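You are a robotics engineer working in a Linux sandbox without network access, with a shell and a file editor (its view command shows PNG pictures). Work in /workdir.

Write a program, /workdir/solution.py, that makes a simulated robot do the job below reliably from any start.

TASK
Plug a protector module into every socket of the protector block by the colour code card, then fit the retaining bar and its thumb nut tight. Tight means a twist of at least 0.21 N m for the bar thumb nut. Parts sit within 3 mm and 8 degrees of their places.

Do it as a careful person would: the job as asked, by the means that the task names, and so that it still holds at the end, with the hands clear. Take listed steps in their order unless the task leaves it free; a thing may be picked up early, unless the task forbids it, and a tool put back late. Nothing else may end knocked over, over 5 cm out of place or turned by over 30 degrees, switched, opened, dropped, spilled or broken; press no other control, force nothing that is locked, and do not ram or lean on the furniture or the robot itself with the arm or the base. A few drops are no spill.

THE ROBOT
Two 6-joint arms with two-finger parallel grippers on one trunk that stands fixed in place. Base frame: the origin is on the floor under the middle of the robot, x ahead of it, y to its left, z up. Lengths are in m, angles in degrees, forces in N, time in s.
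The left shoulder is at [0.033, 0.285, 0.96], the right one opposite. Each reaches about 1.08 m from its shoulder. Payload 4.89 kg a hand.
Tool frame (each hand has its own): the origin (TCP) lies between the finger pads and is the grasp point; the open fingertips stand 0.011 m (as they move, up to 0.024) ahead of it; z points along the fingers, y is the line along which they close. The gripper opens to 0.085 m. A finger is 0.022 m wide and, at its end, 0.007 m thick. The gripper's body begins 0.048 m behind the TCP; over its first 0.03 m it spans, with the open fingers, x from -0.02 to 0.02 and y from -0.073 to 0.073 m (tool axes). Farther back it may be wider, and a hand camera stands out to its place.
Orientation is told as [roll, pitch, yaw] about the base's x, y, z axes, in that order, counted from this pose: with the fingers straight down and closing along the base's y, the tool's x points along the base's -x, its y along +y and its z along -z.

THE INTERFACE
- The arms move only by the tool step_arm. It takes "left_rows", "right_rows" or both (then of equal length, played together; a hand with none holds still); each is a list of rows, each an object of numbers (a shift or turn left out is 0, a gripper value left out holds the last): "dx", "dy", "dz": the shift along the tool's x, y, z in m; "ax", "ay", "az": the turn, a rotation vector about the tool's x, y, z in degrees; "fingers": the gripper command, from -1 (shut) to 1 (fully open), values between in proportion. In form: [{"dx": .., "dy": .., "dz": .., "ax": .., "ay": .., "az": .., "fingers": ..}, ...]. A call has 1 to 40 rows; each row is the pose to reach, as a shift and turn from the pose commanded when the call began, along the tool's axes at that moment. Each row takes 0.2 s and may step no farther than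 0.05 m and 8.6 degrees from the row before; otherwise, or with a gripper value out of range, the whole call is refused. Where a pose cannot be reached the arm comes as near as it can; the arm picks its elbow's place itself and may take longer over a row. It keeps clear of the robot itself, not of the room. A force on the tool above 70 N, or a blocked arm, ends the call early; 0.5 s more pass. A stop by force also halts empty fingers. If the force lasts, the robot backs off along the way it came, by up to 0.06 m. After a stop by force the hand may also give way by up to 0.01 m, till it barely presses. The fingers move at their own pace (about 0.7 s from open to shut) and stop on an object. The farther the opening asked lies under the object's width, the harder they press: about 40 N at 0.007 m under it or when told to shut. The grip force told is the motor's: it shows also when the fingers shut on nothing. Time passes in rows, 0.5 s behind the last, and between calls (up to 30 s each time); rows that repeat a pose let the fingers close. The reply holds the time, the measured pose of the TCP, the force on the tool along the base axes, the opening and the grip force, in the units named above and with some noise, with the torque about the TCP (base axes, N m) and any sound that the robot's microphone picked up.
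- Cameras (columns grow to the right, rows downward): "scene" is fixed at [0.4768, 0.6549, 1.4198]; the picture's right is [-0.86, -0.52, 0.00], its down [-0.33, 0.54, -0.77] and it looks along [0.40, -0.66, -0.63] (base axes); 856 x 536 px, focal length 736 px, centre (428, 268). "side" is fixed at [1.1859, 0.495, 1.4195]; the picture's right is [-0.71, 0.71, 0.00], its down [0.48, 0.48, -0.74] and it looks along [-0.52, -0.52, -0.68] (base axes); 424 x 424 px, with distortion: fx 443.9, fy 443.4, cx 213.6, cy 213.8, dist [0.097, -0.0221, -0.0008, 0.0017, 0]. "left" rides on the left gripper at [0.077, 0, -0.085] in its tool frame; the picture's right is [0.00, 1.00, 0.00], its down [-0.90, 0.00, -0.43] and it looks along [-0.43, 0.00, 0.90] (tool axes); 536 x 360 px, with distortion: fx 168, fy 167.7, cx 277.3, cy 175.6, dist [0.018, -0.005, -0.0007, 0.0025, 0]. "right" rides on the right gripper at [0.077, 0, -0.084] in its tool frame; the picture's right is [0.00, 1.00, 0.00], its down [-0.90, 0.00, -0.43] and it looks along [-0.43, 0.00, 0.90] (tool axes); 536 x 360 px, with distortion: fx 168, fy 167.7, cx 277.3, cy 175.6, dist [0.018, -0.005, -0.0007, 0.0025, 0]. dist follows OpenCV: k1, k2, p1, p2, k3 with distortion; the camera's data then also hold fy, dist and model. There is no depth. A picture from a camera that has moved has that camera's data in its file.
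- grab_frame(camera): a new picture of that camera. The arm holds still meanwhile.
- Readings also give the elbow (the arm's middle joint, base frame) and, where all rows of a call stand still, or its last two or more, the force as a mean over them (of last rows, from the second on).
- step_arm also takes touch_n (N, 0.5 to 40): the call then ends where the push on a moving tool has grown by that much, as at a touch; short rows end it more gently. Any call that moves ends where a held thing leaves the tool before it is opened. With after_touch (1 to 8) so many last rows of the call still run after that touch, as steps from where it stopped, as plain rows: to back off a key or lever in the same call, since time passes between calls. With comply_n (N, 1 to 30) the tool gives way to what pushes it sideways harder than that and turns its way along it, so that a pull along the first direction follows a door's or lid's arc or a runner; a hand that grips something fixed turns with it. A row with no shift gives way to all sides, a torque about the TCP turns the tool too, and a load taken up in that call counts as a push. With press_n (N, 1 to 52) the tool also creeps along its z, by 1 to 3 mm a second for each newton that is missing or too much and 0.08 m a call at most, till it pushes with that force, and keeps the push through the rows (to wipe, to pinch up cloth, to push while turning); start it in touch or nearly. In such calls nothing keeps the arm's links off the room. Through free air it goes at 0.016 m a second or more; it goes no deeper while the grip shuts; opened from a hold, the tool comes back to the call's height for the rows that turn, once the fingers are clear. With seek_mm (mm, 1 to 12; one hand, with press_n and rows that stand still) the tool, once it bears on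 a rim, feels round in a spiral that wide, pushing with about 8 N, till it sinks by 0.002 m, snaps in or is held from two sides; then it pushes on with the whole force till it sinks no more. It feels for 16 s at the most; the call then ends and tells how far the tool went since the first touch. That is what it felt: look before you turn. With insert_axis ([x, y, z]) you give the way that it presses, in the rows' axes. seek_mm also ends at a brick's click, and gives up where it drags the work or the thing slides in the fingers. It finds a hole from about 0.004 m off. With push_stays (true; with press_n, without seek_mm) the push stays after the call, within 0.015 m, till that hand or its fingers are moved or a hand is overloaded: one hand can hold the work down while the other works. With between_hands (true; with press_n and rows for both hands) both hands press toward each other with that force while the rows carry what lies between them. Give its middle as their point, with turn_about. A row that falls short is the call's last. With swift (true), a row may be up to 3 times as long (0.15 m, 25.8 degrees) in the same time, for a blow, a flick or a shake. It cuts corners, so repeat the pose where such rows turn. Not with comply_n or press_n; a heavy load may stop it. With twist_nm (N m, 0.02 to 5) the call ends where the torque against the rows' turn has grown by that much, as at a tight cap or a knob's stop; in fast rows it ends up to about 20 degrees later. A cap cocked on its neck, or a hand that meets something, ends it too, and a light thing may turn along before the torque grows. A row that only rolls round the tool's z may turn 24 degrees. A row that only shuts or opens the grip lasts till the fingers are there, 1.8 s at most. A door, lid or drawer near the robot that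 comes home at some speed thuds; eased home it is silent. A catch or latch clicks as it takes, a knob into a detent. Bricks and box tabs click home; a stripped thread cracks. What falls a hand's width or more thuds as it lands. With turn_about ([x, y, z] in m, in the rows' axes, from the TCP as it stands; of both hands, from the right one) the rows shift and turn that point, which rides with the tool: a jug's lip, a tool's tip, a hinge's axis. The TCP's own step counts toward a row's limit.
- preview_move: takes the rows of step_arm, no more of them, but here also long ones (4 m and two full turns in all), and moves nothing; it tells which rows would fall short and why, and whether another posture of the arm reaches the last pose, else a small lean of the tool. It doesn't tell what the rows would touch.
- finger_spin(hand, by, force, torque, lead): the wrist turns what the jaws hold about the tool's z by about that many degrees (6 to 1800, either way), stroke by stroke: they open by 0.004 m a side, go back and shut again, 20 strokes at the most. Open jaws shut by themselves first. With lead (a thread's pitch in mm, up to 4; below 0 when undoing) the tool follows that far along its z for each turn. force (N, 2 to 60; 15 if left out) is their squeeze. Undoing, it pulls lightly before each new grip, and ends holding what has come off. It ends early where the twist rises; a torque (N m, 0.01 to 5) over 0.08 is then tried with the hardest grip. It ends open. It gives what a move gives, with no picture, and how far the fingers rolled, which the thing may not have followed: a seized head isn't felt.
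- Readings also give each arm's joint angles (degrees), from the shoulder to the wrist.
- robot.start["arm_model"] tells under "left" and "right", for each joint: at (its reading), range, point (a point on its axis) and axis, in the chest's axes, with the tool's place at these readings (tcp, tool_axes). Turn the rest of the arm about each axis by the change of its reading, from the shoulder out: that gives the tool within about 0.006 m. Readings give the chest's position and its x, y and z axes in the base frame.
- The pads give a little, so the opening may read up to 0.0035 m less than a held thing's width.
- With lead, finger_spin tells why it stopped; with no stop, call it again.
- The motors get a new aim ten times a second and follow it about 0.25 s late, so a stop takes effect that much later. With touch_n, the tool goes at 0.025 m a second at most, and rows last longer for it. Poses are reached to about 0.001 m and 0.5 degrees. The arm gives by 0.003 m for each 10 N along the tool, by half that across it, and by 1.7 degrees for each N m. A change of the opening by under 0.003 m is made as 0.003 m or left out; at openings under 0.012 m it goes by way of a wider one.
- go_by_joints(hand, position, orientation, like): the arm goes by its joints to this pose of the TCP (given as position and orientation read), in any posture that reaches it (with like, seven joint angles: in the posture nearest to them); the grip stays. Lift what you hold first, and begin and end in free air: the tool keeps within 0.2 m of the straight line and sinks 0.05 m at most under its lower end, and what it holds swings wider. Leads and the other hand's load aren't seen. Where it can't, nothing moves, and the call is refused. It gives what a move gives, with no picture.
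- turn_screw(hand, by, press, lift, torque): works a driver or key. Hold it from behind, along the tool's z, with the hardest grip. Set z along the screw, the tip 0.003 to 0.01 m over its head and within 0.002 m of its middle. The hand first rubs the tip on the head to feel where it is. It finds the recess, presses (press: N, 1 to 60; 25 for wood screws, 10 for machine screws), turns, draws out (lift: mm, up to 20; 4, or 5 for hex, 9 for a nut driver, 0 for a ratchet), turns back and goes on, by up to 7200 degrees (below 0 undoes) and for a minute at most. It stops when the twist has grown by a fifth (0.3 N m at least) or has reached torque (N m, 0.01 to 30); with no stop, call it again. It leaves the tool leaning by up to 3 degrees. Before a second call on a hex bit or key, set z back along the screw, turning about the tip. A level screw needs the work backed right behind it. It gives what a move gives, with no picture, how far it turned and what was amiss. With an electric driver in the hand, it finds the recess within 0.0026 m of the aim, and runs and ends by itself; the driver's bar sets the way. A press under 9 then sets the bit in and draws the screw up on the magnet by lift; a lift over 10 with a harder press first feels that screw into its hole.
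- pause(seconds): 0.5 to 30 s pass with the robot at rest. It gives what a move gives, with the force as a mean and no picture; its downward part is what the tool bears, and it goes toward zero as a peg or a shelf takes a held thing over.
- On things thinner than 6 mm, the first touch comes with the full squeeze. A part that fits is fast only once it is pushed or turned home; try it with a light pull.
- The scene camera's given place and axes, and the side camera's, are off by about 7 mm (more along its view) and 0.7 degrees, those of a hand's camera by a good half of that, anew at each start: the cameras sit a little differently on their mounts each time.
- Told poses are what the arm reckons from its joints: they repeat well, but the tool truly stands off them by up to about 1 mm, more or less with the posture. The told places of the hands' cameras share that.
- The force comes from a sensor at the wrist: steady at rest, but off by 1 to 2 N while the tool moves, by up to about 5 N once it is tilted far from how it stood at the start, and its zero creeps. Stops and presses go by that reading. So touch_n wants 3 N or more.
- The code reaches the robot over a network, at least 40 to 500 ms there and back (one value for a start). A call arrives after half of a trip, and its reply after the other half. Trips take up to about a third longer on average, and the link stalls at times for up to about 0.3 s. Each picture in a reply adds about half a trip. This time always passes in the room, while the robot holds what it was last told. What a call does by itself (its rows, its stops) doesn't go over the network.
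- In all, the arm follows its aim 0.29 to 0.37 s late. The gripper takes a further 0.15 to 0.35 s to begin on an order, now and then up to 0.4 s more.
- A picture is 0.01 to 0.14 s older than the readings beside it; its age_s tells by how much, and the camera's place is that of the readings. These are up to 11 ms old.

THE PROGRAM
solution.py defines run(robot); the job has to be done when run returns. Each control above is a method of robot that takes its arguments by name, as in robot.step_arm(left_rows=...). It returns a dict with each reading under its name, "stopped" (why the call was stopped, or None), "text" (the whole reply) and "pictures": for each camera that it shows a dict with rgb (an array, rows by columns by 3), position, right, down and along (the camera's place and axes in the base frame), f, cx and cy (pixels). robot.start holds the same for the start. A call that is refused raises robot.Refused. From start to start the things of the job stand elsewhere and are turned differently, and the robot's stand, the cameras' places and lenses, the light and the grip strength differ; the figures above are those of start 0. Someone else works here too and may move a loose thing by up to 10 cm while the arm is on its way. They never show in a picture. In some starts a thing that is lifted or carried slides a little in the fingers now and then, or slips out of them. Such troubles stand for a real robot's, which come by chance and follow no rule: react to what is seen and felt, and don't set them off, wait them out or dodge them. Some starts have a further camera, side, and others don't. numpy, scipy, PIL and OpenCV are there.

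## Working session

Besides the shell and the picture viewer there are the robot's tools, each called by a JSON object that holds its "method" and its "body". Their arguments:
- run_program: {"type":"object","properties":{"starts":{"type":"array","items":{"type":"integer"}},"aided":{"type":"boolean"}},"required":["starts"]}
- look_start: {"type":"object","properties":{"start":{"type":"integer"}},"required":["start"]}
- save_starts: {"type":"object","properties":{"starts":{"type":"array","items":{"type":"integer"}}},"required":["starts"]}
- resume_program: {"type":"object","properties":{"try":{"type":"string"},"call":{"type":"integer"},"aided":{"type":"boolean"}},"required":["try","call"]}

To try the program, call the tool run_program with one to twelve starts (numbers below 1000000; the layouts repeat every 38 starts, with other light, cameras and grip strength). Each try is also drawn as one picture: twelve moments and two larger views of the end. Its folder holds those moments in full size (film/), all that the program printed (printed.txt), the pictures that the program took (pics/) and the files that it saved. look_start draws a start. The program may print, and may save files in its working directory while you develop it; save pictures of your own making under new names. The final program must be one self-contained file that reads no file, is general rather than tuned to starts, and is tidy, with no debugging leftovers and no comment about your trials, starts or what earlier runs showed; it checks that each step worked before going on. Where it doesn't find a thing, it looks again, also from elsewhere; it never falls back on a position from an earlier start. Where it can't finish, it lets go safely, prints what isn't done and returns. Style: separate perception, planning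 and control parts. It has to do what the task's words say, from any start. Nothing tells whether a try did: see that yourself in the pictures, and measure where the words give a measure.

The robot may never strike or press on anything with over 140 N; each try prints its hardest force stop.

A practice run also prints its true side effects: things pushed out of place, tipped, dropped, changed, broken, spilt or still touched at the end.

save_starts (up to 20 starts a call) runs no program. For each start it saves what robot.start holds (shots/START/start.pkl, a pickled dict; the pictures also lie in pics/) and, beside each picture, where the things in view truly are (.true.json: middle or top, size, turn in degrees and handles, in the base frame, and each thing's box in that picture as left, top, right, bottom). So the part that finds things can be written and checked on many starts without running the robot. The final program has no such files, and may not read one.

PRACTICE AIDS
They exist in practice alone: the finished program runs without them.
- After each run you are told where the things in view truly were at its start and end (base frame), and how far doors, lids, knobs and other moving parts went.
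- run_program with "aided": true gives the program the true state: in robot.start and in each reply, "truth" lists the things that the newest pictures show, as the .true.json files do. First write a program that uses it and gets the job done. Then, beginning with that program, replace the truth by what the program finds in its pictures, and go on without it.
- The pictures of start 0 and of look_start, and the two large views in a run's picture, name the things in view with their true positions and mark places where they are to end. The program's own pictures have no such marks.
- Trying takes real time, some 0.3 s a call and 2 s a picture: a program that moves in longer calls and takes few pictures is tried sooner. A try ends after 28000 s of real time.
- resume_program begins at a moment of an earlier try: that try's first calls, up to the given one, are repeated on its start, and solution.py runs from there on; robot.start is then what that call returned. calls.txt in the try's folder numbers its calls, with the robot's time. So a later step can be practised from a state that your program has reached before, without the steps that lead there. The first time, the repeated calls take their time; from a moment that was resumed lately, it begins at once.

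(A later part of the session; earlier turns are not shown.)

```bash
cd /workdir; cat src/10_geometry.py src/15_parts.py src/20_picture.py
```

```text
"""Fill a protector block by its colour code card, then fit the retaining bar and thumb nut.

The file has five parts: geometry and the dimensions of the parts, perception (pictures to
poses), planning (poses to grasps and paths), control (paths to robot calls) and the job.
Lengths are in metres and angles in degrees; a pose is a 4 x 4 matrix in the base frame.
"""
import copy
import functools
import heapq
import itertools
from collections import Counter
from dataclasses import dataclass, field

import cv2
import numpy as np
from numpy.linalg import inv, norm
from scipy.ndimage import maximum_filter1d
from scipy.optimize import least_squares
from scipy.spatial.transform import Rotation

MM = 0.001
X, Y, UP = np.eye(3)
HANDS = ("left", "right")
OTHER = {"left": "right", "right": "left"}


class Trouble(Exception):
    """A step did not work out."""


# ======================================================================================
# Geometry
# ======================================================================================

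def shift(x=0.0, y=0.0, z=0.0):
    pose = np.eye(4)
    pose[:3, 3] = x, y, z
    return pose


def turn(axis, degrees):
    i, j = {"x": (1, 2), "y": (2, 0), "z": (0, 1)}[axis]
    cos, sin = np.cos(np.radians(degrees)), np.sin(np.radians(degrees))
    pose = np.eye(4)
    pose[i, i], pose[i, j], pose[j, i], pose[j, j] = cos, -sin, sin, cos
    return pose


def motion(vector):
    """The pose for a shift and a rotation vector (in radians)."""
    pose = shift(*vector[:3])
    pose[:3, :3] = cv2.Rodrigues(np.array(vector[3:6], float))[0]
    return pose


def motion_of(pose):
    return np.r_[pose[:3, 3], Rotation.from_matrix(pose[:3, :3]).as_rotvec()]


def level(x, y, z, yaw):
    return shift(x, y, z) @ turn("z", yaw)


def yaw_of(pose):
    return np.degrees(np.arctan2(pose[1, 0], pose[0, 0]))


def raised(pose, height, up=UP):
    return shift(*height * up) @ pose


def unit(vector):
    return np.asarray(vector) / norm(vector)


def frame(y, z):
    """The turn that has these directions as its y and z axes."""
    pose = np.eye(4)
    pose[:3, :3] = np.c_[np.cross(unit(y), unit(z)), unit(y), unit(z)]
    return pose


def apply(pose, points):
    return np.asarray(points, float) @ pose[:3, :3].T + pose[:3, 3]


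def distance(a, b):
    return norm(a[:3, 3] - b[:3, 3])


def angle(a, b):
    return np.degrees(norm(motion_of(inv(a) @ b)[3:]))


def between(a, b, share):
    return a @ motion(share * motion_of(inv(a) @ b))


class Boxes:
    """A solid, as a union of oriented boxes."""

    SIGNS = np.array(list(itertools.product((-1, 1), repeat=3)), float)

    def __init__(self, poses=(), halves=()):
        self.poses = np.array(poses, float).reshape(-1, 4, 4)
        self.halves = np.array(halves, float).reshape(-1, 3)

    def __add__(self, other):
        return union([self, other])

    def at(self, pose):
        return Boxes(pose @ self.poses, self.halves)

    def grown(self, margin):
        return Boxes(self.poses, self.halves + margin)

    def corners(self):
        local = self.SIGNS * self.halves[:, None]
        return local @ self.poses[:, :3, :3].transpose(0, 2, 1) + self.poses[:, None, :3, 3]

    def bottom(self):
        return self.corners()[..., 2].min()

    def hit(self, origin, rays):
        """How far along each ray the solid begins; infinity where the ray misses it."""
        rays = np.asarray(rays, np.float32)
        flat = rays.reshape(-1, 3).T
        nearest = np.full(flat.shape[1], np.inf, np.float32)
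        for pose, half in zip(self.poses.astype(np.float32), self.halves):
            start = (origin - pose[:3, 3]) @ pose[:3, :3]
            slope = 1 / (pose[:3, :3].T @ flat + np.float32(1e-9))
            low = np.float32(-half - start)[:, None] * slope
            high = np.float32(half - start)[:, None] * slope
            enter, leave = np.minimum(low, high).max(0), np.maximum(low, high).min(0)
            np.minimum(nearest, enter, out=nearest, where=(enter < leave) & (leave > 0))
        return nearest.reshape(rays.shape[:-1])

    def gap(self, other, limit=0.03):
        """The gap to another solid, up to a limit, by separating axes; negative in overlap."""
        offsets = other.poses[None, :, :3, 3] - self.poses[:, None, :3, 3]
        extents = [(np.abs(s.poses[:, :3, :3]) @ s.halves[..., None])[..., 0]
                   for s in (self, other)]
        i, j = np.nonzero((np.abs(offsets) < extents[0][:, None] + extents[1] + limit).all(2))
        if not len(i):
            return limit
        faces = np.concatenate([self.poses[i, :3, :3], other.poses[j, :3, :3]], 2)
        normals = faces.transpose(0, 2, 1)
        crossed = np.cross(normals[:, :3, None], normals[:, None, 3:]).reshape(-1, 9, 3)
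        lengths = norm(crossed, axis=2, keepdims=True)
        crossed = np.where(lengths > 1e-3, crossed / (lengths + 1e-12), normals[:, :1])
        axes = np.concatenate([normals, crossed], 1)
        spans = np.abs(axes @ faces) @ np.c_[self.halves[i], other.halves[j]][..., None]
        return min(limit, (np.abs(axes @ offsets[i, j, :, None]) - spans).max(1).min())


def box(x, y, z):
    """A box from its extents in mm; each is a (low, high) pair, or a size about zero."""
    ends = np.array([e if isinstance(e, tuple) else (-e / 2, e / 2) for e in (x, y, z)]) * MM
    return Boxes(shift(*ends.mean(1)), np.abs(ends[:, 1] - ends[:, 0]) / 2)


def drum(diameter, z):
    """A twelve-sided prism about the z axis, in mm."""
    slab = box(diameter, diameter * np.tan(np.pi / 12), z)
    return union(slab.at(turn("z", yaw)) for yaw in range(0, 180, 30))


def union(solids):
    solids = [Boxes(), *solids]
    return Boxes(np.concatenate([solid.poses for solid in solids]),
                 np.concatenate([solid.halves for solid in solids]))


def pair(solid):
    return solid + solid.at(turn("z", 180))


# ---- The parts, each in its own frame ----

BENCH_HEIGHT = 0.74  # nominal; measured again together with the block
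LOW_CLUTTER = 62 * MM  # how high small things may stand on the part of the bench that was seen
TALL_CLUTTER = 110 * MM  # the same for the rest of it

# Block: the origin is the middle of its top face, x runs along the rows of sockets.
BLOCK_HEIGHT = 24 * MM
BLOCK_FACE = (214 * MM, 106 * MM)
SOCKETS = [shift((column - 2.5) * 34 * MM, row * 19 * MM)
           for row in (1, -1) for column in range(6)]
POSTS = [shift(x * MM) for x in (-116, 0, 116)]
BLOCK_POSTS = union((box(11, 11, (-20, 21)) + box(5, 5, (21, top))).at(post)
                    for post, top in zip(POSTS, (32, 36, 32)))
BLOCK = box(250, 120, (-24, -20)) + box(214, 106, (-20, 0)) + BLOCK_POSTS

# Card: the origin is on the bench under the middle of its leaning face.
CARD_FACE = shift(z=51 * MM) @ turn("x", 55)
CARD_SIZE = (220 * MM, 120 * MM)
CARD = box(220, 120, (-3, 0)).at(CARD_FACE) + box(220, (0, 36), (0, 48))

# Module: the origin is between the pins, under the body; z points to the handle.
MODULE_CASE = box(20, 16, (0, 20)) + box(18, 7, (20, 38))
MODULE_PINS = pair(box((3.4, 5.6), 4, (-9, 0)))
MODULE = MODULE_CASE + MODULE_PINS
ON_FACE = shift(z=8 * MM) @ turn("x", -90) @ shift(z=-16 * MM)
ON_EDGE = raised(ON_FACE, 2 * MM) @ turn("z", 90)

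# Holder: the origin is the middle of its top face.
HOLDER_HEIGHT = 20 * MM
HOLDER = box(170, 124, (-20, 0))
POCKETS = [shift((column - 1.5) * 42 * MM, row * 42 * MM, -6 * MM)
           for row in (1, 0, -1) for column in range(4)]

# Bar: the origin is the middle of its underside. It waits on a wooden rest.
BAR = box(250, 28, (0, 6))
BAR_TOP = shift(z=6 * MM)
REST_HEIGHT = 10 * MM
REST = pair(box((68, 86), 40, (-10, 4))) + box(150, 14, (-10, 0))

# Thumb nut: the origin is the middle of its foot.
NUT = drum(14, (0, 14)) + drum(26.6, (14, 25))
NUT_TOP = shift(z=25 * MM)

# The tool frame when the fingers point straight down.
DOWN = turn("y", 180)
FULLY_OPEN = 0.085


def fingertip(opening):
    """How far the fingertips stand ahead of the TCP; they swing on a parallel linkage."""
    return 0.05715 * np.sqrt(1 - (opening / 0.1143 - 0.096) ** 2) - 0.0328


@functools.lru_cache
def finger_solid(opening):
    inner, tip = opening / 2 / MM, fingertip(opening) / MM
    return pair(box(22, (inner, inner + 7.5), (tip - 38, tip))
                + box(22, (inner, inner + 13.3), (tip - 38, tip - 5.7)))


@functools.lru_cache
def palm_solid(opening):
    inner, tip = opening / 2 / MM, fingertip(opening) / MM
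    knuckle = box(28, (inner, inner + 31), (tip - 52, tip - 33))
    link = box(39, (-7, 32), (-4, 60)).at(
        shift(0, 13 * MM, -79 * MM) @ turn("x", -np.degrees(np.arcsin(opening / 0.1143 - 0.096))))
    crank = box(22, (20, 70), (-88, -47))
    return pair(knuckle + link + crank) + box(76, 86, (-150, -72))


@functools.lru_cache
def hand_solid(opening):
    """The whole hand; all but the fingers is made larger, to keep it well clear."""
    camera = box((40, 106), 36, (-128, -75))
    wrist = box((-62, -30), 40, (-135, -72)) + box(86, 86, (-300, -150))
    return finger_solid(opening) + (palm_solid(opening) + camera + wrist).grown(3 * MM)


# ======================================================================================
# Perception
# ======================================================================================

def blur(image, sigma):
    across, down = np.ones(2) * sigma
    return cv2.GaussianBlur(image, (0, 0), across, sigmaY=down)


def sample(image, pixels):
    pixels = np.asarray(pixels, np.float32)
    return cv2.remap(image, pixels[..., 0], pixels[..., 1], cv2.INTER_CUBIC,
                     borderMode=cv2.BORDER_REPLICATE)


def balanced(rgb):
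    """Takes the colour cast out, judged by the bright and nearly grey pixels."""
    colours = rgb[::4, ::4].reshape(-1, 3)
    pale = (colours.min(1) > np.maximum(0.7 * colours.max(1), 70)) & (colours.max(1) < 250)
    if pale.sum() < 100:
        return rgb
    return rgb / np.median(colours[pale] / colours[pale].mean(1, keepdims=True), 0)


class Picture:
    """A camera picture. For a hand camera, its pose is the tool's pose times the mount."""

    def __init__(self, data, hand=None, tool=None, opening=None, mounts=None):
        self.hand, self.tool, self.opening, self.mounts = hand, tool, opening, mounts
        self.load = Boxes()  # what the hand holds in front of the camera
        self.told = np.eye(4)
        self.told[:3] = np.array([data[k] for k in ("right", "down", "along", "position")]).T
        self.focal = np.array([data["f"], data.get("fy", data["f"])], float)
        self.centre = np.array([data["cx"], data["cy"]], float)
        self.lens = np.array(data.get("dist", np.zeros(5)), float)
        self.rgb = balanced(np.asarray(data["rgb"])[..., :3].astype(np.float32))
        self.light = blur((self.rgb / 255) ** 2, 0.7)
        self.tone = np.log(self.rgb.mean(2) + 12)
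        self.size = np.array(self.tone.shape[::-1])

    @property
    def pose(self):
        return self.told if self.hand is None else self.tool @ self.mounts[self.hand]

    @property
    def eye(self):
        return self.pose[:3, 3]

    def project(self, points):
        local = apply(inv(self.pose), points)
        depth = np.maximum(local[..., 2], 1e-4)
        x, y = np.clip(local[..., 0] / depth, -2, 2), np.clip(local[..., 1] / depth, -1.5, 1.5)
        k1, k2, p1, p2, k3 = self.lens
        r = x * x + y * y
        gain = 1 + r * (k1 + r * (k2 + r * k3))
        bent = np.stack([x * gain + 2 * p1 * x * y + p2 * (r + 2 * x * x),
                         y * gain + 2 * p2 * x * y + p1 * (r + 2 * y * y)], -1)
        return bent * self.focal + self.centre

    def rays(self, pixels):
        pixels = np.asarray(pixels, float)
        bent = ((pixels - self.centre) / self.focal).reshape(-1, 1, 2)
        flat = cv2.undistortPoints(bent, np.eye(3), self.lens).reshape(pixels.shape)
        return np.concatenate([flat, np.ones_like(flat[..., :1])], -1) @ self.pose[:3, :3].T

    def on_level(self, pixels, height):
        """Where the pixels' rays meet a level plane."""
        rays = self.rays(pixels)
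        return self.eye + rays * (height - self.eye[2]) / np.minimum(rays[..., 2:], -1e-3)

    def shows(self, points, screens=Boxes(), margin=2 * MM):
        """Which points are in the frame, not behind the screens and a margin off the own hand."""
        pixels = self.project(points)
        if self.hand is not None and margin is not None:
            own = finger_solid(self.opening).grown(margin) + palm_solid(self.opening).grown(2 * MM)
            screens = screens + own.at(self.tool) + self.load
        inside = ((pixels > 2) & (pixels < self.size - 3)).all(-1)
        return inside & (screens.hit(self.eye, np.asarray(points) - self.eye) > 0.995)

    def flattened(self, plane, size, step, screens=Boxes(), image=None):
        """The picture drawn on a plane (x to the right, y up), and where that is seen."""
        columns, rows = round(size[0] / step), round(size[1] / step)
        x, y = np.meshgrid(np.arange(columns) - (columns - 1) / 2,
                           (rows - 1) / 2 - np.arange(rows))
        points = apply(plane, np.stack([x, y, 0 * x], -1) * step)
        seen = self.shows(points[1::3, 1::3], screens).astype(np.float32)
        seen = cv2.resize(seen, (columns, rows)) > 0.9
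        return sample(self.tone if image is None else image, self.project(points)), seen


class Drawing:
    """A flat pattern, drawn in mm about its middle in the layout of Picture.flattened."""

    FINE = 4

    def __init__(self, size, step, background=0.0):
        self.shape = (round(size[0] / step), round(size[1] / step))
        self.scale = self.FINE * MM / step
        self.canvas = np.full((self.shape[1] * self.FINE, self.shape[0] * self.FINE),
                              background, np.float32)

    def fill(self, x, y, width, height, ink):
        """Fills a rectangle with a number or with a picture."""
        middle = np.array(self.canvas.shape[::-1]) / 2 + np.array([x, -y]) * self.scale
        half = np.array([width, height]) * self.scale / 2
        (left, top), (right, bottom) = np.round([middle - half, middle + half]).astype(int)
        if isinstance(ink, np.ndarray):
            ink = cv2.resize(ink, (right - left, bottom - top), interpolation=cv2.INTER_AREA)
        self.canvas[top:bottom, left:right] = ink

    def image(self):
        return cv2.resize(self.canvas, self.shape, interpolation=cv2.INTER_AREA)


def lettering(text):
    """The text in bold sans-serif strokes, cropped to its ink."""
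    sheet = np.zeros((120, 70 * len(text) + 40), np.uint8)
    left = 20
    for letter in text:
        glyph = np.zeros((120, 120), np.uint8)
        cv2.putText(glyph, letter, (20, 90), cv2.FONT_HERSHEY_SIMPLEX, 2, 255, 8)
        inked = np.flatnonzero(glyph.any(0))
        glyph = glyph[:, inked[0]:inked[-1] + 1] if len(inked) else glyph[:, :12]
        snug = 3 if letter in "AVT" else 0
        sheet[:, left - snug:left - snug + glyph.shape[1]] |= glyph
        left += glyph.shape[1] + 7 - 2 * snug
    x, y, width, height = cv2.boundingRect(sheet)
    return sheet[y:y + height, x:x + width].astype(np.float32) / 255


def disc():
    return cv2.circle(np.zeros((101, 101), np.float32), (50, 50), 50, 1.0, -1)


def detail(image, seen, fine, coarse):
    """A band-pass of the seen part of an image; zero elsewhere."""
    weight = np.ones(image.shape, np.float32) * seen
    sharp, smooth = (blur(image * weight, s) / (blur(weight, s) + 1e-4) for s in (fine, coarse))
    return (sharp - smooth) * weight


def best_match(image, pattern):
    """The best correlation, and the pattern's offset (right, up) there from the middle."""
    scores = cv2.matchTemplate(image, pattern, cv2.TM_CCORR)
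    energy = cv2.matchTemplate(image * image, np.ones_like(pattern), cv2.TM_CCORR)
    scores /= np.sqrt(np.maximum(energy, 0.2 * energy.mean()) * np.sum(pattern ** 2) + 1e-12)
    _, score, _, (column, row) = cv2.minMaxLoc(scores)
    offset = np.array([column, row]) - (np.array(scores.shape[::-1]) - 1) / 2
    for axis, line in enumerate((scores[row, max(column - 1, 0):column + 2],
                                 scores[max(row - 1, 0):row + 2, column])):
        if len(line) == 3:
            offset[axis] += (line[2] - line[0]) / (2 * (2 * line[1] - line[0] - line[2]) + 1e-9)
    return score, offset * (1, -1)


def texture(image, seen=True, faint=0.04):
    """Dark-and-light detail and edge directions, each levelled so that lighting hardly counts."""
    smooth = blur(image, 0.8)
    slope_y, slope_x = np.gradient(detail(smooth, seen, 0.3, 3))
    power = slope_x ** 2 + slope_y ** 2 + (faint / 2) ** 2
    layers = [np.tanh(detail(image, seen, 0.8, 4) / (3 * faint)),
              (slope_x ** 2 - slope_y ** 2) / power, 2 * slope_x * slope_y / power]
    return np.dstack([layer * seen for layer in layers]).astype(np.float32)


def search(view, pattern, yaws, count=1):
    """Finds a pattern in a texture; the best (score, offset in pixels, turn) at distinct spots."""
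    middle, scores = (np.array(pattern.shape[::-1]) - 1) / 2, []
    for yaw in yaws:
        warp = cv2.getRotationMatrix2D(tuple(middle), float(yaw), 1)
        half = np.ceil(np.abs(warp[:, :2]) @ middle).astype(int)
        warp[:, 2] += half - middle
        turned = texture(cv2.warpAffine(pattern, warp, 2 * half + 1,
                                        borderMode=cv2.BORDER_REPLICATE), faint=0.1)
        padded = np.pad(view, ((half[1],) * 2, (half[0],) * 2, (0, 0)))
        scores.append(cv2.matchTemplate(padded, turned, cv2.TM_CCORR) / np.sum(turned ** 2))
    best, turns, found = np.max(scores, 0), np.argmax(scores, 0), []
    for _ in range(count):
        _, score, _, spot = cv2.minMaxLoc(best)
        offset = (spot - (np.array(best.shape[::-1]) - 1) / 2) * (1, -1)
        found.append((score, offset, yaws[turns[spot[::-1]]]))
        cv2.circle(best, spot, 8, -1, -1)
    return found


def find_flat(pictures, pattern, around, span, yaws, step, count=1, screens=Boxes()):
    """The best (score, pose) of a flat pattern within a span of the plane about a pose."""
    flats = [picture.flattened(around, np.ones(2) * span, step, screens) for picture in pictures]
    cover = np.maximum(sum(seen for _, seen in flats), 1).astype(np.float32)
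    view = sum(texture(*flat) for flat in flats) / cover[..., None]
    return [(score, around @ level(*offset * step, 0, yaw))
            for score, offset, yaw in search(view, pattern(step), yaws, count)]
```

```bash
cd /workdir; cat src/21_outline.py src/22_block.py src/23_calibration.py
```

```text
# ---- Fitting the outline of a model to the edges in pictures ----

# Weights of red, green and blue under which a surface stands out from its surroundings.
HUES = {"black": (-0.33, -0.33, -0.33), "blue": (-1.0, 0.0, 0.8), "red": (0.8, -0.5, -0.5),
        "green": (-0.9, 1.2, -0.5), "brass": (0.5, 0.35, -1.0), "any": (0.0, 0.0, 0.0)}


def edge(start, end, outward, hue, spacing=2.5):
    """Rows of (point, direction, outward side, hue) along a straight edge, given in mm."""
    start, end = np.array(start, float), np.array(end, float)
    count = max(1, round(norm(end - start) / spacing))
    points = start + (end - start) * (np.arange(count)[:, None] + 0.7) / (count + 0.4)
    rest = [(end - start) / norm(end - start), outward, HUES[hue]]
    return np.concatenate([points[:, None] * MM, np.tile(rest, (count, 1, 1))], 1)


def polygon(corners, hue, spacing=2.5):
    """The edges of a level polygon, whose corners run anticlockwise."""
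    corners = np.c_[corners, np.zeros(len(corners))]
    return np.concatenate([edge(a, b, np.cross(b - a, (0, 0, 1)) / norm(b - a), hue, spacing)
                           for a, b in zip(corners, np.roll(corners, -1, 0))])


def rectangle(width, height, hue, spacing=2.5):
    return polygon(np.array([(-1, -1), (1, -1), (1, 1), (-1, 1)]) * (width, height) / 2,
                   hue, spacing)


def circle(diameter, hue, count=12):
    around = np.linspace(0, 2 * np.pi, count, endpoint=False)
    radius = diameter / 2 / np.cos(np.pi / count)
    return polygon(radius * np.c_[np.cos(around), np.sin(around)], hue, diameter)


def placed(edges, *poses):
    """The edges once at each of the poses."""
    return np.concatenate([np.concatenate([apply(pose, edges[:, :1]),
                                           edges[:, 1:3] @ pose[:3, :3].T, edges[:, 3:]], 1)
                           for pose in poses])


@functools.cache
def creases(solid):
    """Points along the edges of a solid's boxes, with the normals of both adjoining faces."""
    rows = []
    for pose, half in zip(solid.poses, solid.halves):
        for along, first, second in itertools.product(range(3), (-1, 1), (-1, 1)):
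            run, a, b = np.roll(np.eye(3), -along, 0) * [[1], [first], [second]]
            line = edge((a + b - run) * half / MM, (a + b + run) * half / MM, a, "any")
            rows.append(placed(line, pose))
            rows[-1][:, 3] = pose[:3, :3] @ b
    return np.concatenate(rows)


def silhouette(solid, pose, eye, hue, whole=None):
    """The edges that bound a solid (or that part of a whole) as seen from a point."""
    eye, rows = apply(inv(pose), eye), creases(solid)
    facing = np.einsum("nk,nfk->nf", eye - rows[:, 0], rows[:, 2:])
    rows = rows[facing.prod(1) < 0]
    outward = np.cross(rows[:, 1], rows[:, 0] - eye)
    side = np.sign(np.sum(outward * rows[:, 2:].sum(1), 1))
    rows[:, 2], rows[:, 3] = outward * (side / norm(outward, axis=1))[:, None], HUES[hue]
    free = np.isinf((whole or solid).hit(eye, rows[:, 0] + 0.6 * MM * rows[:, 2] - eye))
    return placed(rows[free], pose)


class Probe:
    """What a picture shows on short lines across the visible ones of some edges."""

    STEP = 0.5  # pixels between samples

    def __init__(self, picture, edges, reach, screens=Boxes(), margin=1.5 * MM):
        edges = edges[picture.shows(edges[:, 0] + 0.3 * MM * edges[:, 2], screens, margin)]
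        self.picture, self.points, self.count = picture, edges[:, 0], len(edges)
        if not self.count:
            return
        self.pixels = picture.project(self.points)
        along, outward = (picture.project(self.points + 0.1 * MM * edges[:, k]) - self.pixels
                          for k in (1, 2))
        across = along[:, ::-1] * (1, -1) / (norm(along, axis=1, keepdims=True) + 1e-12)
        self.normals = across * np.sign(np.sum(across * outward, 1, keepdims=True))
        near = norm(self.points - picture.eye, axis=1).min()
        self.middle = int((2 * reach * picture.focal[0] / near + 5) / self.STEP)
        offsets = np.arange(-self.middle, self.middle + 1)[:, None] * self.STEP
        colours = sample(picture.light, self.pixels[:, None] + offsets * self.normals[:, None])
        slopes = -np.gradient(colours, self.STEP, axis=1)
        self.slope = np.where(edges[:, 3].any(1, keepdims=True),
                              np.einsum("ntc,nc->nt", slopes, edges[:, 3]),
                              np.abs(slopes).mean(2))
        bright = np.maximum(maximum_filter1d(colours.max(2), 11), 1e-3)
        faint = 0.05 * bright + 0.008 * np.sqrt(bright)
        self.strength = self.slope / np.hypot(maximum_filter1d(np.abs(self.slope), 11), faint)
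        self.strength = maximum_filter1d(np.maximum(self.strength, 0) ** 2, 3)

    def shifts(self, points):
        """How far other places of the points lie along the lines, in pixels."""
        return np.sum((self.picture.project(points) - self.pixels) * self.normals, -1)

    def support(self, shifts):
        """How much of an edge, from 0 to 1, each line shows at a shift."""
        index = np.clip(np.rint(shifts / self.STEP).astype(int) + self.middle, 0, 2 * self.middle)
        return self.strength[np.arange(self.count), index]

    def peaks(self, shifts):
        """The shifts of the nearest edges, and the trust in them."""
        lines, index = np.arange(self.count), np.arange(1, 2 * self.middle)
        before, at, after = self.slope[:, :-2], self.slope[:, 1:-1], self.slope[:, 2:]
        away = (index - self.middle) * self.STEP - np.reshape(shifts, (-1, 1))
        trust = self.strength[:, 1:-1] * (at >= before) * (at > after) * np.exp(-away ** 2 / 5)
        best = trust.argmax(1)
        before, at, after = before[lines, best], at[lines, best], after[lines, best]
        fine = np.clip((after - before) / (2 * (2 * at - before - after) + 1e-9), -0.5, 0.5)
        return (best + 1 + fine - self.middle) * self.STEP, trust[lines, best]


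@dataclass(order=True)
class Fit:
    """A fitted pose, the share of its outline that is borne out, and the count of points seen."""
    score: float
    pose: np.ndarray = field(compare=False)
    count: int = 0


def slack(reach, degrees, plane):
    """Freedom to shift in a plane and to turn about its z axis, as small motions."""
    moves = [shift(x=reach), shift(y=reach), turn("z", degrees)][:3 if degrees else 2]
    return [(plane, motion_of(move)) for move in moves]


def level_slack(pose, reach, degrees):
    return slack(reach, degrees, shift(*pose[:3, 3]))


def fit(pictures, outline, pose, freedom, screens=Boxes(), margin=1.5 * MM):
    """Moves a pose within its freedom till outline(pose, picture) lies on the pictures' edges."""
    def moved(amounts):
        steps = [plane @ motion(amount * vector) @ inv(plane)
                 for amount, (plane, vector) in zip(amounts, freedom)]
        return functools.reduce(np.matmul, steps)

    amounts, units = np.zeros(len(freedom)), np.eye(len(freedom))
    reach = sum(norm(vector[:3]) / 2 + 0.04 * norm(vector[3:]) for _, vector in freedom)
    for coarse in (True, True, False):
        guess = moved(amounts) @ pose
        probes = [Probe(p, outline(guess, p), reach * coarse, screens, margin) for p in pictures]
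        probes = [probe for probe in probes if probe.count]
        if sum(probe.count for probe in probes) < 6:
            return Fit(0.0, pose)
        rates = [np.array([probe.shifts(apply(moved(one / 20), probe.points)) * 20
                           for one in units]) for probe in probes]
        step = np.zeros(len(freedom))
        if coarse:
            counts = np.clip(np.ceil(np.quantile(np.abs(np.hstack(rates)), 0.9, axis=1)), 1, 14)
            counts[3:] = 0
            grid = np.array(list(itertools.product(
                *(np.arange(-n, n + 1) / max(n, 1) for n in counts))))
            scores = np.hstack([probe.support((grid - amounts) @ rate)
                                for probe, rate in zip(probes, rates)])
            step = grid[np.argmax(scores.mean(1) - 0.02 * np.sum(grid ** 2, 1))] - amounts
        peaks, trust = np.hstack([probe.peaks(step @ rate) for probe, rate in zip(probes, rates)])
        rate = np.hstack(rates)
        for _ in range(4):
            weighted = rate * trust / (0.25 + (peaks - step @ rate) ** 2)
            step = np.linalg.solve(weighted @ rate.T + 4 * units, weighted @ peaks - 4 * amounts)
        amounts += step
    support = np.hstack([probe.support(step @ rate) for probe, rate in zip(probes, rates)])
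    return Fit(support.mean(), moved(amounts) @ pose, len(support))


# ---- Flat patterns to search for, and reading what is printed ----

SERVICES = ("VOICE", "DATA", "ALARM", "SPARE")
SWATCHES = [(x, y) for x in (-90.5, 19) for y in (17, -10.5)]  # on the card's face, in mm


def label_places(socket):
    """Where a socket's number and service word are printed, in mm."""
    x, y = socket[:2, 3] / MM
    return ((x, 47.3), (x, 36.1)) if y > 0 else ((x, -35.8), (x, -47.0))


def draw_socket(drawing, x, y):
    drawing.fill(x, y, 23.8, 17.8, -0.35)
    drawing.fill(x, y, 22.6, 16.6, -0.05)
    for slot in (-4.5, 4.5):
        drawing.fill(x + slot, y, 3.2, 7, -1.0)


def block_pattern(step):
    drawing = Drawing((0.23, 0.122), step, -1.0)
    drawing.fill(0, 0, *np.divide(BLOCK_FACE, MM), 0.0)
    for number, socket in enumerate(SOCKETS, 1):
        figure, word = label_places(socket)
        draw_socket(drawing, *socket[:2, 3] / MM)
        drawing.fill(*figure, 6.6 * len(str(number)), 9, -lettering(str(number)))
        drawing.fill(*word, 29.6, 7, -0.35)
    return drawing.image()


def find_block(picture, around, span, yaws=range(-90, 90, 4), step=2.5 * MM):
    """The block's best pose within a level square about a pose, and how well it matches."""
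    rough = find_flat([picture], block_pattern, around, span, yaws, step)[0][1]
    finer = [flip + k for flip in (0, 180) for k in range(-2, 3)]
    return find_flat([picture], block_pattern, rough, 0.3, finer, 1.25 * MM)[0]


def socket_marks(picture, block, slack):
    """Pairs of an empty socket's place on the block and its pixel."""
    step, size = 0.25 * MM, np.array([28, 22]) * MM
    drawing = Drawing(size, step)
    draw_socket(drawing, 0, 0)
    marks = []
    for socket in SOCKETS:
        place = block @ socket
        tone, seen = picture.flattened(place, size + 2 * slack, step, BLOCK_POSTS.at(block))
        rim = round(slack / step) + 16
        if seen[rim:-rim, rim:-rim].mean() < 0.97:
            continue
        pixel = norm(place[:3, 3] - picture.eye) / picture.focal[0] / step
        score, offset = best_match(detail(tone, seen, 1.5, 10),
                                   detail(blur(drawing.image(), pixel), True, 1.5, 10))
        if score > 0.6:
            marks.append((socket[:3, 3], picture.project(apply(place, [*offset * step, 0]))))
    return marks


def card_pattern(step):
    drawing = Drawing(CARD_SIZE, step)
    drawing.fill(0, 43.7, 200, 11, -lettering("PROTECTOR COLOUR CODE"))
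    for x, y in SWATCHES:
        drawing.fill(x, y, 27, 22, -1.0)
        drawing.fill(x + 51.5, y, 65, 14, -0.35)
    for y in (-35, -46.5):
        drawing.fill(-8, y, 190, 6, -0.2)
    return drawing.image()


def holder_pattern(step):
    drawing = Drawing((0.186, 0.14), step, -0.08)
    drawing.fill(0, 0, 170, 124, 0.0)
    for pocket in POCKETS:
        drawing.fill(*pocket[:2, 3] / MM, 22, 18, -0.6)
    return drawing.image()


def bar_pattern(step):
    drawing = Drawing((0.266, 0.044), step)
    drawing.fill(0, 0, 250, 28, -0.18)
    for post in POSTS:
        drawing.fill(post[0, 3] / MM, 0, 8, 8, -0.18 - disc())
    return drawing.image()


def read_service(pictures, place, width, screens=Boxes()):
    """Which service word of that width (in mm) is printed at a pose, and its lead in score."""
    step, size = width * MM / 100, np.array([1.04, 0.34]) * width * MM
    drawings = {}
    for word, height in itertools.product(SERVICES, (0.19, 0.225, 0.26)):
        drawings[word, height] = Drawing(size, step)
        drawings[word, height].fill(0, 0, width, height * width, -lettering(word))
    votes = []
    for picture in pictures:
        tone, seen = picture.flattened(place, size + 0.1 * width * MM, step, screens)
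        pixel = norm(place[:3, 3] - picture.eye) / picture.focal[0] / step
        if seen.mean() > 0.97:
            view = detail(tone, seen, 1.5, 7)
            scores = [best_match(stripes(view), stripes(detail(blur(d.image(), pixel), True, 1.5, 7)))[0]
                      for d in drawings.values()]
            votes.append(np.reshape(scores, (len(SERVICES), -1)).max(1))
    if not votes:
        return None, 0.0
    scores = np.average(votes, axis=0, weights=np.max(votes, 1) ** 4 + 1e-6)
    return SERVICES[scores.argmax()], scores.max() - np.sort(scores)[-2]


def stripes(image):
    return image - blur(image, (9, 0.1))


def colour_at(pictures, points, screens=Boxes()):
    """The name of the colour that the pictures show at some points; None if they are hidden."""
    colours = np.concatenate([sample(p.rgb, p.project(points)[None])[0][p.shows(points, screens)]
                              for p in pictures])
    if not len(colours):
        return None
    red, green, blue = np.median(colours / (colours.max(1, keepdims=True) + 12), 0)
    if max(red, green, blue) - min(red, green, blue) < 0.2:
        return "black"
    if red > green > blue + 0.45 * (red - blue):
        return "brass"
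    return ("red", "green", "blue")[np.argmax([red, green, blue])]


def dark_spots(pictures, around, span, screens):
    """Places in a level square where most pictures show something small and dark or coloured."""
    step, inks = 2 * MM, []
    for picture in pictures:
        flat, seen = picture.flattened(around, (span, span), step, screens, picture.rgb + 12)
        ground = cv2.morphologyEx(blur(flat, 0.8), cv2.MORPH_CLOSE, np.ones((17, 17)))
        inks.append(np.ma.array((1 - flat / ground).max(2), mask=~seen))
    ink = blur(np.ma.median(np.ma.array(inks), 0).filled(0), 2.5)
    rows, columns = np.nonzero((ink > 0.28) & (ink == cv2.dilate(ink, np.ones((11, 11)))))
    middle = (len(ink) - 1) / 2
    return [apply(around, [(column - middle) * step, (middle - row) * step, 0])
            for row, column in zip(rows, columns)]


# ---- The hand cameras' mounts, as measured on the fingers and the block ----

def finger_outline(tool, picture):
    """The edges of the hand's own fingers that its camera sees best."""
    inner, tip = picture.opening / 2 / MM, fingertip(picture.opening) / MM
    edges = np.concatenate([
        edge((8.8, inner + 1, tip), (8.8, inner + 7, tip), (1, 0, 1), "black", 1),
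        edge((6, inner, tip), (-6, inner, tip), (0, -1, 0), "black", 4),
        edge((-11, inner, tip - 34), (-11, inner, tip - 8), (0, -1, 0), "black"),
        edge((11, inner + 1.5, tip - 37.5), (11, inner + 6.5, tip - 37.5), (0, 0, 1), "black", 1),
        edge((8, inner + 13.2, tip - 28), (8, inner + 13.2, tip - 11), (0, 1, 0), "black")])
    return placed(edges, tool, tool @ np.diag([1, -1, 1, 1]))


def mount_from_fingers(pictures):
    """Shifts a hand's camera mount till its pictures show the fingers where they are."""
    hand, mounts = pictures[0].hand, pictures[0].mounts
    riding = [copy.copy(picture) for picture in pictures]
    for picture in riding:
        picture.tool = np.eye(4)
    freedom = [(mounts[hand], np.r_[reach * MM, 0, 0, 0]) for reach in np.diag([10, 10, 4])]
    fingers = max(fit(riding, finger_outline, shift(*mounts[hand][:3, 2] * depth * MM), freedom,
                      margin=None) for depth in range(-21, 22, 7))
    if fingers.score > 0.4:
        mounts[hand] = inv(fingers.pose) @ mounts[hand]
    return fingers.score


def calibrate(pictures, told, block):
    """Fits one hand's camera mount and the block's pose to the fingers and sockets it shows.

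    The mount is updated in place. Gives the block's pose and the pictures that bear it out.
    """
    hand, mounts = pictures[0].hand, pictures[0].mounts
    guesses = [find_flat([p], block_pattern, block, 0.3, range(-4, 5), 1.25 * MM)[0][1]
               for p in pictures]
    marks = [socket_marks(p, guess, 2.5 * MM) for p, guess in zip(pictures, guesses)]
    views = [(p, *map(np.array, zip(*m))) for p, m in zip(pictures, marks) if len(m) >= 3]
    probes = [Probe(p, finger_outline(p.tool, p), 0, margin=None) for p in pictures]
    fingers = [(probe, *probe.peaks(0)) for probe in probes]
    spread = np.array([0.005, 0.005, 0.01, 0.008, 0.008, 0.008, 0.05, 0.05, 0.003, 5])

    def socket_misses(values):
        mounts[hand] = told @ motion(values[:6])
        pose = block @ level(*values[6:])
        return [p.project(apply(pose, points)) - pixels for p, points, pixels in views]

    def misses(values):
        return np.concatenate(
            [miss.ravel() / 0.6 for miss in socket_misses(values)] + [values / spread]
            + [(probe.shifts(probe.points) - peak) * trust / 0.3 for probe, peak, trust in fingers])

    start = np.r_[motion_of(inv(told) @ mounts[hand]), np.zeros(4)]
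    values = least_squares(misses, start, x_scale=spread, loss="soft_l1").x
    sound = [view[0] for view, miss in zip(views, socket_misses(values))
             if np.median(norm(miss, axis=1)) < 1.2]
    return block @ level(*values[6:]), sound
```

```bash
cd /workdir; cat src/25_things.py src/40_kinematics.py src/42_planner.py
```

```text
# ---- The things of the job ----

class Thing:
    """Something on the bench. It may sit on a support, and then moves with that."""

    name, solid = "thing", Boxes()
    symmetries = np.array([np.eye(4), turn("z", 180)])
    sure = 0.6  # the score of a fit from which on the thing counts as seen

    def __init__(self, pose):
        self.pose, self.support = pose, None

    @property
    def place(self):
        return self.pose[:3, 3]

    def shape(self):
        return self.solid.at(self.pose)

    def edges(self, pose, eye):
        """The edges that the thing shows at a pose to an eye."""
        return silhouette(self.solid, pose, eye, "any")

    def sightings(self, world, pictures, around):
        """Pairs of a fit and a support for this thing, about a pose on the bench."""
        return []


class Block(Thing):
    name, solid = "protector block", BLOCK
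    marks = np.concatenate([
        rectangle(*np.divide(BLOCK_FACE, MM), "any", 4),
        placed(rectangle(3.2, 7, "black"),
               *(socket @ shift(x * MM) for socket in SOCKETS for x in (-4.5, 4.5)))])

    def edges(self, pose, eye):
        return placed(self.marks, pose)

    def sightings(self, world, pictures, around):
        top = raised(around, BLOCK_HEIGHT) @ turn("z", yaw_of(self.pose))
        found = find_flat(pictures, block_pattern, top, 0.55, range(-60, 61, 3), 2 * MM, 6)
        yield world.best_fit(self, pictures, [pose for _, pose in found]), None


class Card(Thing):
    name, solid, sure = "colour code card", CARD, 0.52
    marks = np.concatenate([
        rectangle(*np.divide(CARD_SIZE, MM), "any", 8),
        placed(rectangle(27, 22, "black", 4), *(shift(x * MM, y * MM) for x, y in SWATCHES))])

    def edges(self, pose, eye):
        return placed(self.marks, pose @ CARD_FACE)

    def sightings(self, world, pictures, around):
        """The card is taken to face the robot more or less."""
        facing = np.degrees(np.arctan2(around[1, 3], around[0, 3])) - 90
        planes = [around @ turn("z", facing + yaw) @ shift(y=depth) @ CARD_FACE
                  for yaw in range(-48, 49, 8) for depth in np.arange(0.02, 0.26, 0.02)]
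        for picture in pictures:
            _, face = max((find_flat([picture], card_pattern, plane, (0.8, 0.15), [0], 3 * MM)[0]
                           for plane in planes), key=lambda found: found[0])
            middle = picture.on_level(picture.project(face[:3, 3]), world.bench + CARD_FACE[2, 3])
            pose = level(*middle[:2], world.bench, yaw_of(face))
            yield world.fit(self, pictures, level_slack(pose, 12 * MM, 8), pose), None


class Holder(Thing):
    name, solid = "module holder", HOLDER
    marks = np.concatenate([
        rectangle(170, 124, "any", 8),
        placed(rectangle(22, 18, "any", 3), *(shift(*pocket[:2, 3]) for pocket in POCKETS))])

    def edges(self, pose, eye):
        return placed(self.marks, pose)

    def sightings(self, world, pictures, around):
        top = raised(around, HOLDER_HEIGHT) @ turn("z", yaw_of(self.pose))
        found = find_flat(pictures, holder_pattern, top, 0.85, range(-88, 92, 4), 2 * MM, 8,
                          world.shapes(world.group(self)))
        yield world.best_fit(self, pictures, [pose for _, pose in found]), None


class Bar(Thing):
    name, solid = "retaining bar", BAR
    marks = np.concatenate([
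        rectangle(250, 28, "any", 6), placed(circle(8, "black"), *POSTS),
        placed(edge((125, -13, 0), (125, 13, 0), (1, 0, 0), "any"), *Thing.symmetries)])

    def edges(self, pose, eye):
        return placed(self.marks, pose @ BAR_TOP)

    def sightings(self, world, pictures, around):
        for height in (REST_HEIGHT, 0, HOLDER_HEIGHT):
            found = find_flat(pictures, bar_pattern, raised(around, height) @ BAR_TOP, 0.6,
                              range(0, 180, 2), 2 * MM, 8, world.shapes())
            yield world.best_fit(self, pictures, [pose @ inv(BAR_TOP) for _, pose in found]), None


class Rest(Thing):
    name, solid = "bar's rest", REST


class Nut(Thing):
    name, solid, sure = "thumb nut", NUT, 0.45
    symmetries = np.array([turn("z", yaw) for yaw in range(0, 360, 15)])

    def edges(self, pose, eye):
        return np.concatenate([silhouette(NUT, pose, eye, "brass"),
                               placed(circle(5, "black"), pose @ NUT_TOP)])

    def sightings(self, world, pictures, around):
        for ground, span, support in world.grounds(around):
            poses = [shift(*spot[:2], ground[2, 3])
                     for spot in dark_spots(pictures, raised(ground, 22 * MM), span, world.shapes())
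                     if any(colour_at([p], spot + Boxes.SIGNS * 4 * MM) == "brass"
                            for p in pictures)]
            yield world.best_fit(self, pictures, poses, 10 * MM, 0), support


class Module(Thing):
    solid = MODULE
    core = np.array([(x, 0, z) for x in (-5, 0, 5) for z in (11, 17, 24, 31)]) * MM

    def __init__(self, pose, colour):
        super().__init__(pose)
        self.colour, self.name = colour, f"{colour} module"

    def edges(self, pose, eye):
        return np.concatenate([silhouette(MODULE_CASE, pose, eye, self.colour),
                               silhouette(MODULE_PINS, pose, eye, "brass", MODULE)])

    def sightings(self, world, pictures, around):
        holder, others = world.one(Holder), union(module.shape() for module in world.all(Module))
        for pose in holder.pose @ POCKETS if holder else ():
            if (MODULE.at(pose).gap(others) > 0
                    and colour_at(pictures, apply(pose, self.core), others) == self.colour):
                yield world.fit(self, pictures, level_slack(pose, MM, 0), pose), holder
        known = world.shapes()
        for ground, span, support in world.grounds(around):
            spots = dark_spots(pictures, raised(ground, 12 * MM), span, known)
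            for spot in sorted(spots, key=lambda spot: norm(spot - self.place)):
                if colour_at(pictures, spot + Boxes.SIGNS * 2 * MM, known) == self.colour:
                    yield self.lying(world, pictures, spot, ground[2, 3]), support

    def lying(self, world, pictures, spot, height):
        """The best fit for a module that lies about a spot, on ground of that height."""
        known = world.shapes()
        nearest = sorted((p for p in pictures if p.shows(spot[None], known)[0]),
                         key=lambda p: norm(p.eye - spot))

        def best(fits):
            return max((found for found in fits if MODULE.at(found.pose).gap(known) > -3.5 * MM),
                       default=Fit(0.0, self.pose))

        rough = best(world.fit(self, nearest[:3], slack(13 * MM, 16, shift(*spot)),
                               level(*spot[:2], height, yaw) @ ON_FACE)
                     for yaw in range(0, 360, 30))
        if rough.score < 0.25:
            return rough
        foot = rough.pose @ inv(ON_FACE)
        return best(world.fit(self, nearest[:5], slack(8 * MM, 12, foot), foot @ flip @ lie)
                    for flip in self.symmetries for lie in (ON_FACE, ON_EDGE))


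class World:
    """What is known of the bench: its height, the things on it, and the thing in a hand."""

    def __init__(self):
        self.bench = BENCH_HEIGHT
        self.things = []
        self.missing = []  # things to be looked for, each about its last pose
        self.hold = None
        self.seen = np.zeros((0, 3))  # points of the bench where things of the job have been

    def all(self, kind):
        return [thing for thing in self.things if isinstance(thing, kind)]

    def one(self, kind):
        return next(iter(self.all(kind)), None)

    def group(self, thing):
        """A thing and all that rides on it."""
        return [thing] + [other for other in self.things if other.support is thing]

    def move(self, thing, pose):
        change = pose @ inv(thing.pose)
        for member in self.group(thing):
            member.pose = change @ member.pose

    def put(self, thing, pose, support=None):
        self.forget(thing)
        self.move(thing, pose)
        thing.support = support
        self.things.append(thing)
        self.seen = np.r_[self.seen, thing.shape().corners().reshape(-1, 3)]

    def forget(self, thing):
        self.things = [other for other in self.things if other is not thing]
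        self.missing = [other for other in self.missing if other is not thing]

    def lose(self, thing):
        self.forget(thing)
        self.missing.append(thing)

    def shapes(self, ignore=()):
        return union(thing.shape() for thing in self.things if thing not in ignore)

    def obstacles(self, floor, ignore=()):
        """The known things, a floor that high on the bench, and the clutter beyond the work."""
        solid = box(6000, 6000, (-100, floor / MM))
        if len(self.seen):
            (_, right, _), (far, left, _) = self.seen.min(0) / MM - 100, self.seen.max(0) / MM + 100
            tall = (0, TALL_CLUTTER / MM)
            solid += (box((far, 3000), 6000, tall) + box(6000, (left, 3000), tall)
                      + box(6000, (-3000, right), tall))
        return self.shapes(ignore) + solid.at(shift(z=self.bench))

    def grounds(self, around):
        """The level squares where a small thing may lie: middle, span and whose top it is."""
        return [(around, 0.5, None)] + [(thing.pose, 0.24, thing)
                                        for thing in self.all((Holder, Block))]

    def fit(self, thing, pictures, freedom, pose=None, **options):
        """Fits a thing, together with what rides on it, from its own or another pose."""
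        group = self.group(thing)
        seats = [(member, inv(thing.pose) @ member.pose) for member in group]
        body = union(member.solid.at(seat) for member, seat in seats).grown(-0.4 * MM)

        def outline(at, picture):
            rows = np.concatenate([member.edges(at @ seat, picture.eye) for member, seat in seats])
            return rows[body.at(at).hit(picture.eye, rows[:, 0] - picture.eye) > 0.995]

        return fit(pictures, outline, thing.pose if pose is None else pose, freedom,
                   self.shapes(group), **options)

    def best_fit(self, thing, pictures, poses, reach=4 * MM, degrees=3):
        return max((self.fit(thing, pictures, level_slack(pose, reach, degrees), pose)
                    for pose in poses), default=Fit(0.0, thing.pose))

    def recognise(self, pictures, point):
        """Puts in place each missing thing that the pictures show about a point."""
        unseen = set()
        for thing in list(self.missing):
            sightings = thing.sightings(self, pictures, shift(*point[:2], self.bench))
            for found, support in () if thing.name in unseen else sightings:
                whole = len(thing.edges(found.pose, pictures[0].eye))
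                if found.score > thing.sure and found.count > 0.6 * whole:
                    self.put(thing, found.pose, support)
                    break
            else:
                unseen.add(thing.name)


# ======================================================================================
# Planning
# ======================================================================================

class Kinematics:
    """One arm in its elbow-up posture, from the robot's arm model."""

    RESERVE = np.array([4, 4, 10, 4, 4, 4])  # degrees kept from each joint's ends

    def __init__(self, model, chest):
        used = [0, 1, 3, 4, 5, 6]
        self.zero = np.array(model["at"])[used]
        self.limits = np.array(model["range"])[used]
        self.limits[4] = 15, 165
        points = (np.array(model["point"]) + chest)[used]
        axes = np.array(model["axis"])[used]
        self.mirror = np.array([1, np.sign(axes[0, 2]), 1])
        self.base = points[0]
        self.upper, self.fore = (norm(np.cross(points[k + 1] - points[k], axes[1])) for k in (1, 2))
        self.aside = abs((points[4] - self.base) @ axes[1])
        self.ahead = abs((points[5] - points[4]) @ axes[4])
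        self.length = abs((np.array(model["tcp"]) + chest - points[4]) @ axes[5])

    def joints(self, poses, slack=False):
        """The joint angles for tool poses; not a number where the arm cannot reach."""
        poses = np.asarray(poses)
        x, z = poses[..., :3, 0] * self.mirror, poses[..., :3, 2] * self.mirror
        wrist = (poses[..., :3, 3] - self.base) * self.mirror - self.length * z
        with np.errstate(invalid="ignore", divide="ignore"):
            pan = (np.arctan2(wrist[..., 1], wrist[..., 0])
                   - np.arcsin(self.aside / norm(wrist[..., :2], axis=-1)))
            outward = np.stack([np.cos(pan), np.sin(pan), 0 * pan], -1)
            across = np.stack([-np.sin(pan), np.cos(pan), 0 * pan], -1)
            link = np.cross(z, across)
            link /= norm(link, axis=-1, keepdims=True)
            end = wrist - self.ahead * link
            far, high = (end * outward).sum(-1), end[..., 2]
            elbow = np.arccos((far ** 2 + high ** 2 - self.upper ** 2 - self.fore ** 2)
                              / (2 * self.upper * self.fore))
            lift = np.arctan2(far, high) - np.arctan2(self.fore * np.sin(elbow),
                                                      self.upper + self.fore * np.cos(elbow))
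            pitch = lift + elbow + np.arctan2(link[..., 2], (link * outward).sum(-1))
            swing = np.arccos((z * across).sum(-1))
            roll = np.arctan2((x * np.cross(link, z)).sum(-1), -(x * link).sum(-1))
        angles = np.degrees(np.stack([pan, lift, elbow, pitch, swing, roll], -1))
        room = np.minimum(angles - self.limits[:, 0], self.limits[:, 1] - angles)
        fits = (room >= (0 if slack else self.RESERVE)).all(-1)
        return np.where(fits[..., None], angles, np.nan)

    def pose(self, joints):
        pan, lift, elbow, pitch, swing, roll = joints
        pose = (turn("z", pan) @ turn("y", lift) @ shift(z=self.upper) @ turn("y", elbow)
                @ shift(0, self.aside, self.fore) @ turn("y", -pitch) @ shift(self.ahead)
                @ turn("x", 90 - swing) @ DOWN @ turn("z", roll) @ shift(z=self.length))
        mirror = np.diag([*self.mirror, 1])
        return shift(*self.base) @ mirror @ pose @ mirror

    def strain(self, poses):
        """A cost that grows toward a straight elbow and a wound wrist; infinite out of reach."""
        joints = self.joints(poses)
        cost = (np.maximum(32 - joints[..., 2], 0) ** 2 / 12
                + np.maximum(np.abs(joints[..., 5]) - 110, 0) / 6)
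        return np.where(np.isnan(cost), np.inf, cost)


def leaning(toward, degrees):
    """A turn that tips the vertical toward a compass direction."""
    return turn("z", toward) @ turn("y", degrees) @ turn("z", -toward)


class Planner:
    """Finds reachable, collision-free views and paths in the world as it is known."""

    def __init__(self, start, world, mounts):
        chest = np.array(start["chest position"])
        self.arms = {hand: Kinematics(start["arm_model"][hand], chest) for hand in HANDS}
        self.world, self.mounts = world, mounts
        leans = [np.eye(4)] + [leaning(toward, degrees) for toward in range(0, 360, 30)
                               for degrees in (12, 24, 36, 46)]
        self.attitudes = np.array([lean @ turn("z", yaw) @ DOWN
                                   for lean in leans for yaw in range(-180, 180, 15)])

    def rest(self, hand):
        """A pose in front of the hand's own shoulder, out of the other arm's way."""
        arm = self.arms[hand]
        return shift(*arm.base + arm.mirror * (0.42, -0.03, 0.03)) @ DOWN

    def view(self, hand, joints, solid, target, reach=0.2, side=UP, yaw=None):
        """The cost and tool pose of the best view of a point from about that far and side."""
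        mount = self.mounts[hand]
        sights = np.array([(turn("y", -down) @ turn("x", aside))[:3, 2]
                           for down in (8, -4, 22) for aside in (0, -22, 22)])
        off_centre = np.degrees(np.arccos(np.clip(sights @ sights[0], -1, 1)))
        poses = np.repeat(self.attitudes[:, None], len(sights), 1)
        looks = np.einsum("aij,sj->asi", self.attitudes[:, :3, :3], sights)
        poses[..., :3, 3] = target - reach * looks - poses[..., :3, :3] @ mount[:3, 3]
        cost = (np.degrees(np.arccos(np.clip(-looks @ unit(side), -1, 1)))
                + 0.6 * off_centre + 0.3 * self.arms[hand].strain(poses)
                + 0.04 * np.nan_to_num(np.abs(self.arms[hand].joints(poses) - joints).max(-1)))
        if yaw is not None:
            facing = np.degrees(np.arctan2(-poses[..., 1, 0], -poses[..., 0, 0]))
            cost += 0.4 * np.abs((facing - yaw + 180) % 360 - 180)
        cost, poses = cost.ravel(), poses.reshape(-1, 4, 4)
        obstacles = self.world.obstacles(LOW_CLUTTER)
        for k in np.argsort(cost)[:np.isfinite(cost).sum()]:
            pose = self.clear_of(poses[k], solid, TALL_CLUTTER)
            if np.isfinite(self.arms[hand].strain(pose)) and solid.at(pose).gap(obstacles) > 8 * MM:
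                return cost[k], pose
        return np.inf, None

    def clear_of(self, pose, solid, floor, least=0.0):
        """The pose raised, by some height at least, till a solid passes over clutter."""
        return raised(pose, max(least, self.world.bench + floor + 0.01 - solid.at(pose).bottom()))

    def hover(self, tool, solid):
        """Where a hand waits straight over a pose."""
        return self.clear_of(tool, solid, LOW_CLUTTER, 0.05)

    def peek(self, hand, tool, solid):
        """A pose as high as the hover, from which the fingers do not hide their goal."""
        hover = self.hover(tool, solid)
        backed = tool @ shift(z=distance(tool, hover) / tool[2, 2])
        return backed if tool[2, 0] > 0.1 and np.isfinite(self.arms[hand].strain(backed)) else hover

    def path(self, hand, start, goal, solid, others):
        """The lowest clear way between two poses: up, across and down."""
        floor = TALL_CLUTTER if self.world.missing else LOW_CLUTTER
        obstacles = self.world.obstacles(floor) + others
        start = self.over(hand, start, self.clear_of(start, solid, floor - 3 * MM)[2, 3])
        needed = min(8 * MM, *(solid.at(end).gap(obstacles) - 2 * MM for end in (start, goal)))
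        top = max(start[2, 3], goal[2, 3])
        for height in (0, *top + np.array([0, 0.015, 0.03, 0.05, 0.075, 0.1, 0.14])):
            corners = [start, self.over(hand, start, height), self.over(hand, goal, height), goal]
            legs = [self.sweep(hand, *leg) for leg in itertools.pairwise(corners)]
            way = sum(legs, [start])
            if all(legs) and all(solid.at(pose).gap(obstacles, 0.01) >= needed for pose in way):
                return way
        raise Trouble(f"the {hand} hand has no clear way")

    def over(self, hand, pose, height):
        """The pose lifted to a height, drawn in toward the shoulder if the reach asks for it."""
        if height <= pose[2, 3]:
            return pose
        arm, pose = self.arms[hand], raised(pose, height - pose[2, 3])
        for _ in range(12):
            if np.isfinite(arm.strain(pose)):
                break
            pose = raised(pose, 8 * MM, unit((arm.base - pose[:3, 3]) * (1, 1, 0)))
        return pose

    def sweep(self, hand, start, goal):
        """Close-set poses along the straight line in the joints; none if out of reach."""
        arm = self.arms[hand]
        if distance(start, goal) < 0.02 and angle(start, goal) < 3:
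            return [goal]
        first, last = arm.joints([start, goal], slack=True)
        if np.isnan(first + last).any():
            return []
        count = int(max(distance(start, goal) / 0.01, np.abs(last - first).max() / 4)) + 1
        return [arm.pose(first + (last - first) * k / count) for k in range(1, count)] + [goal]
```

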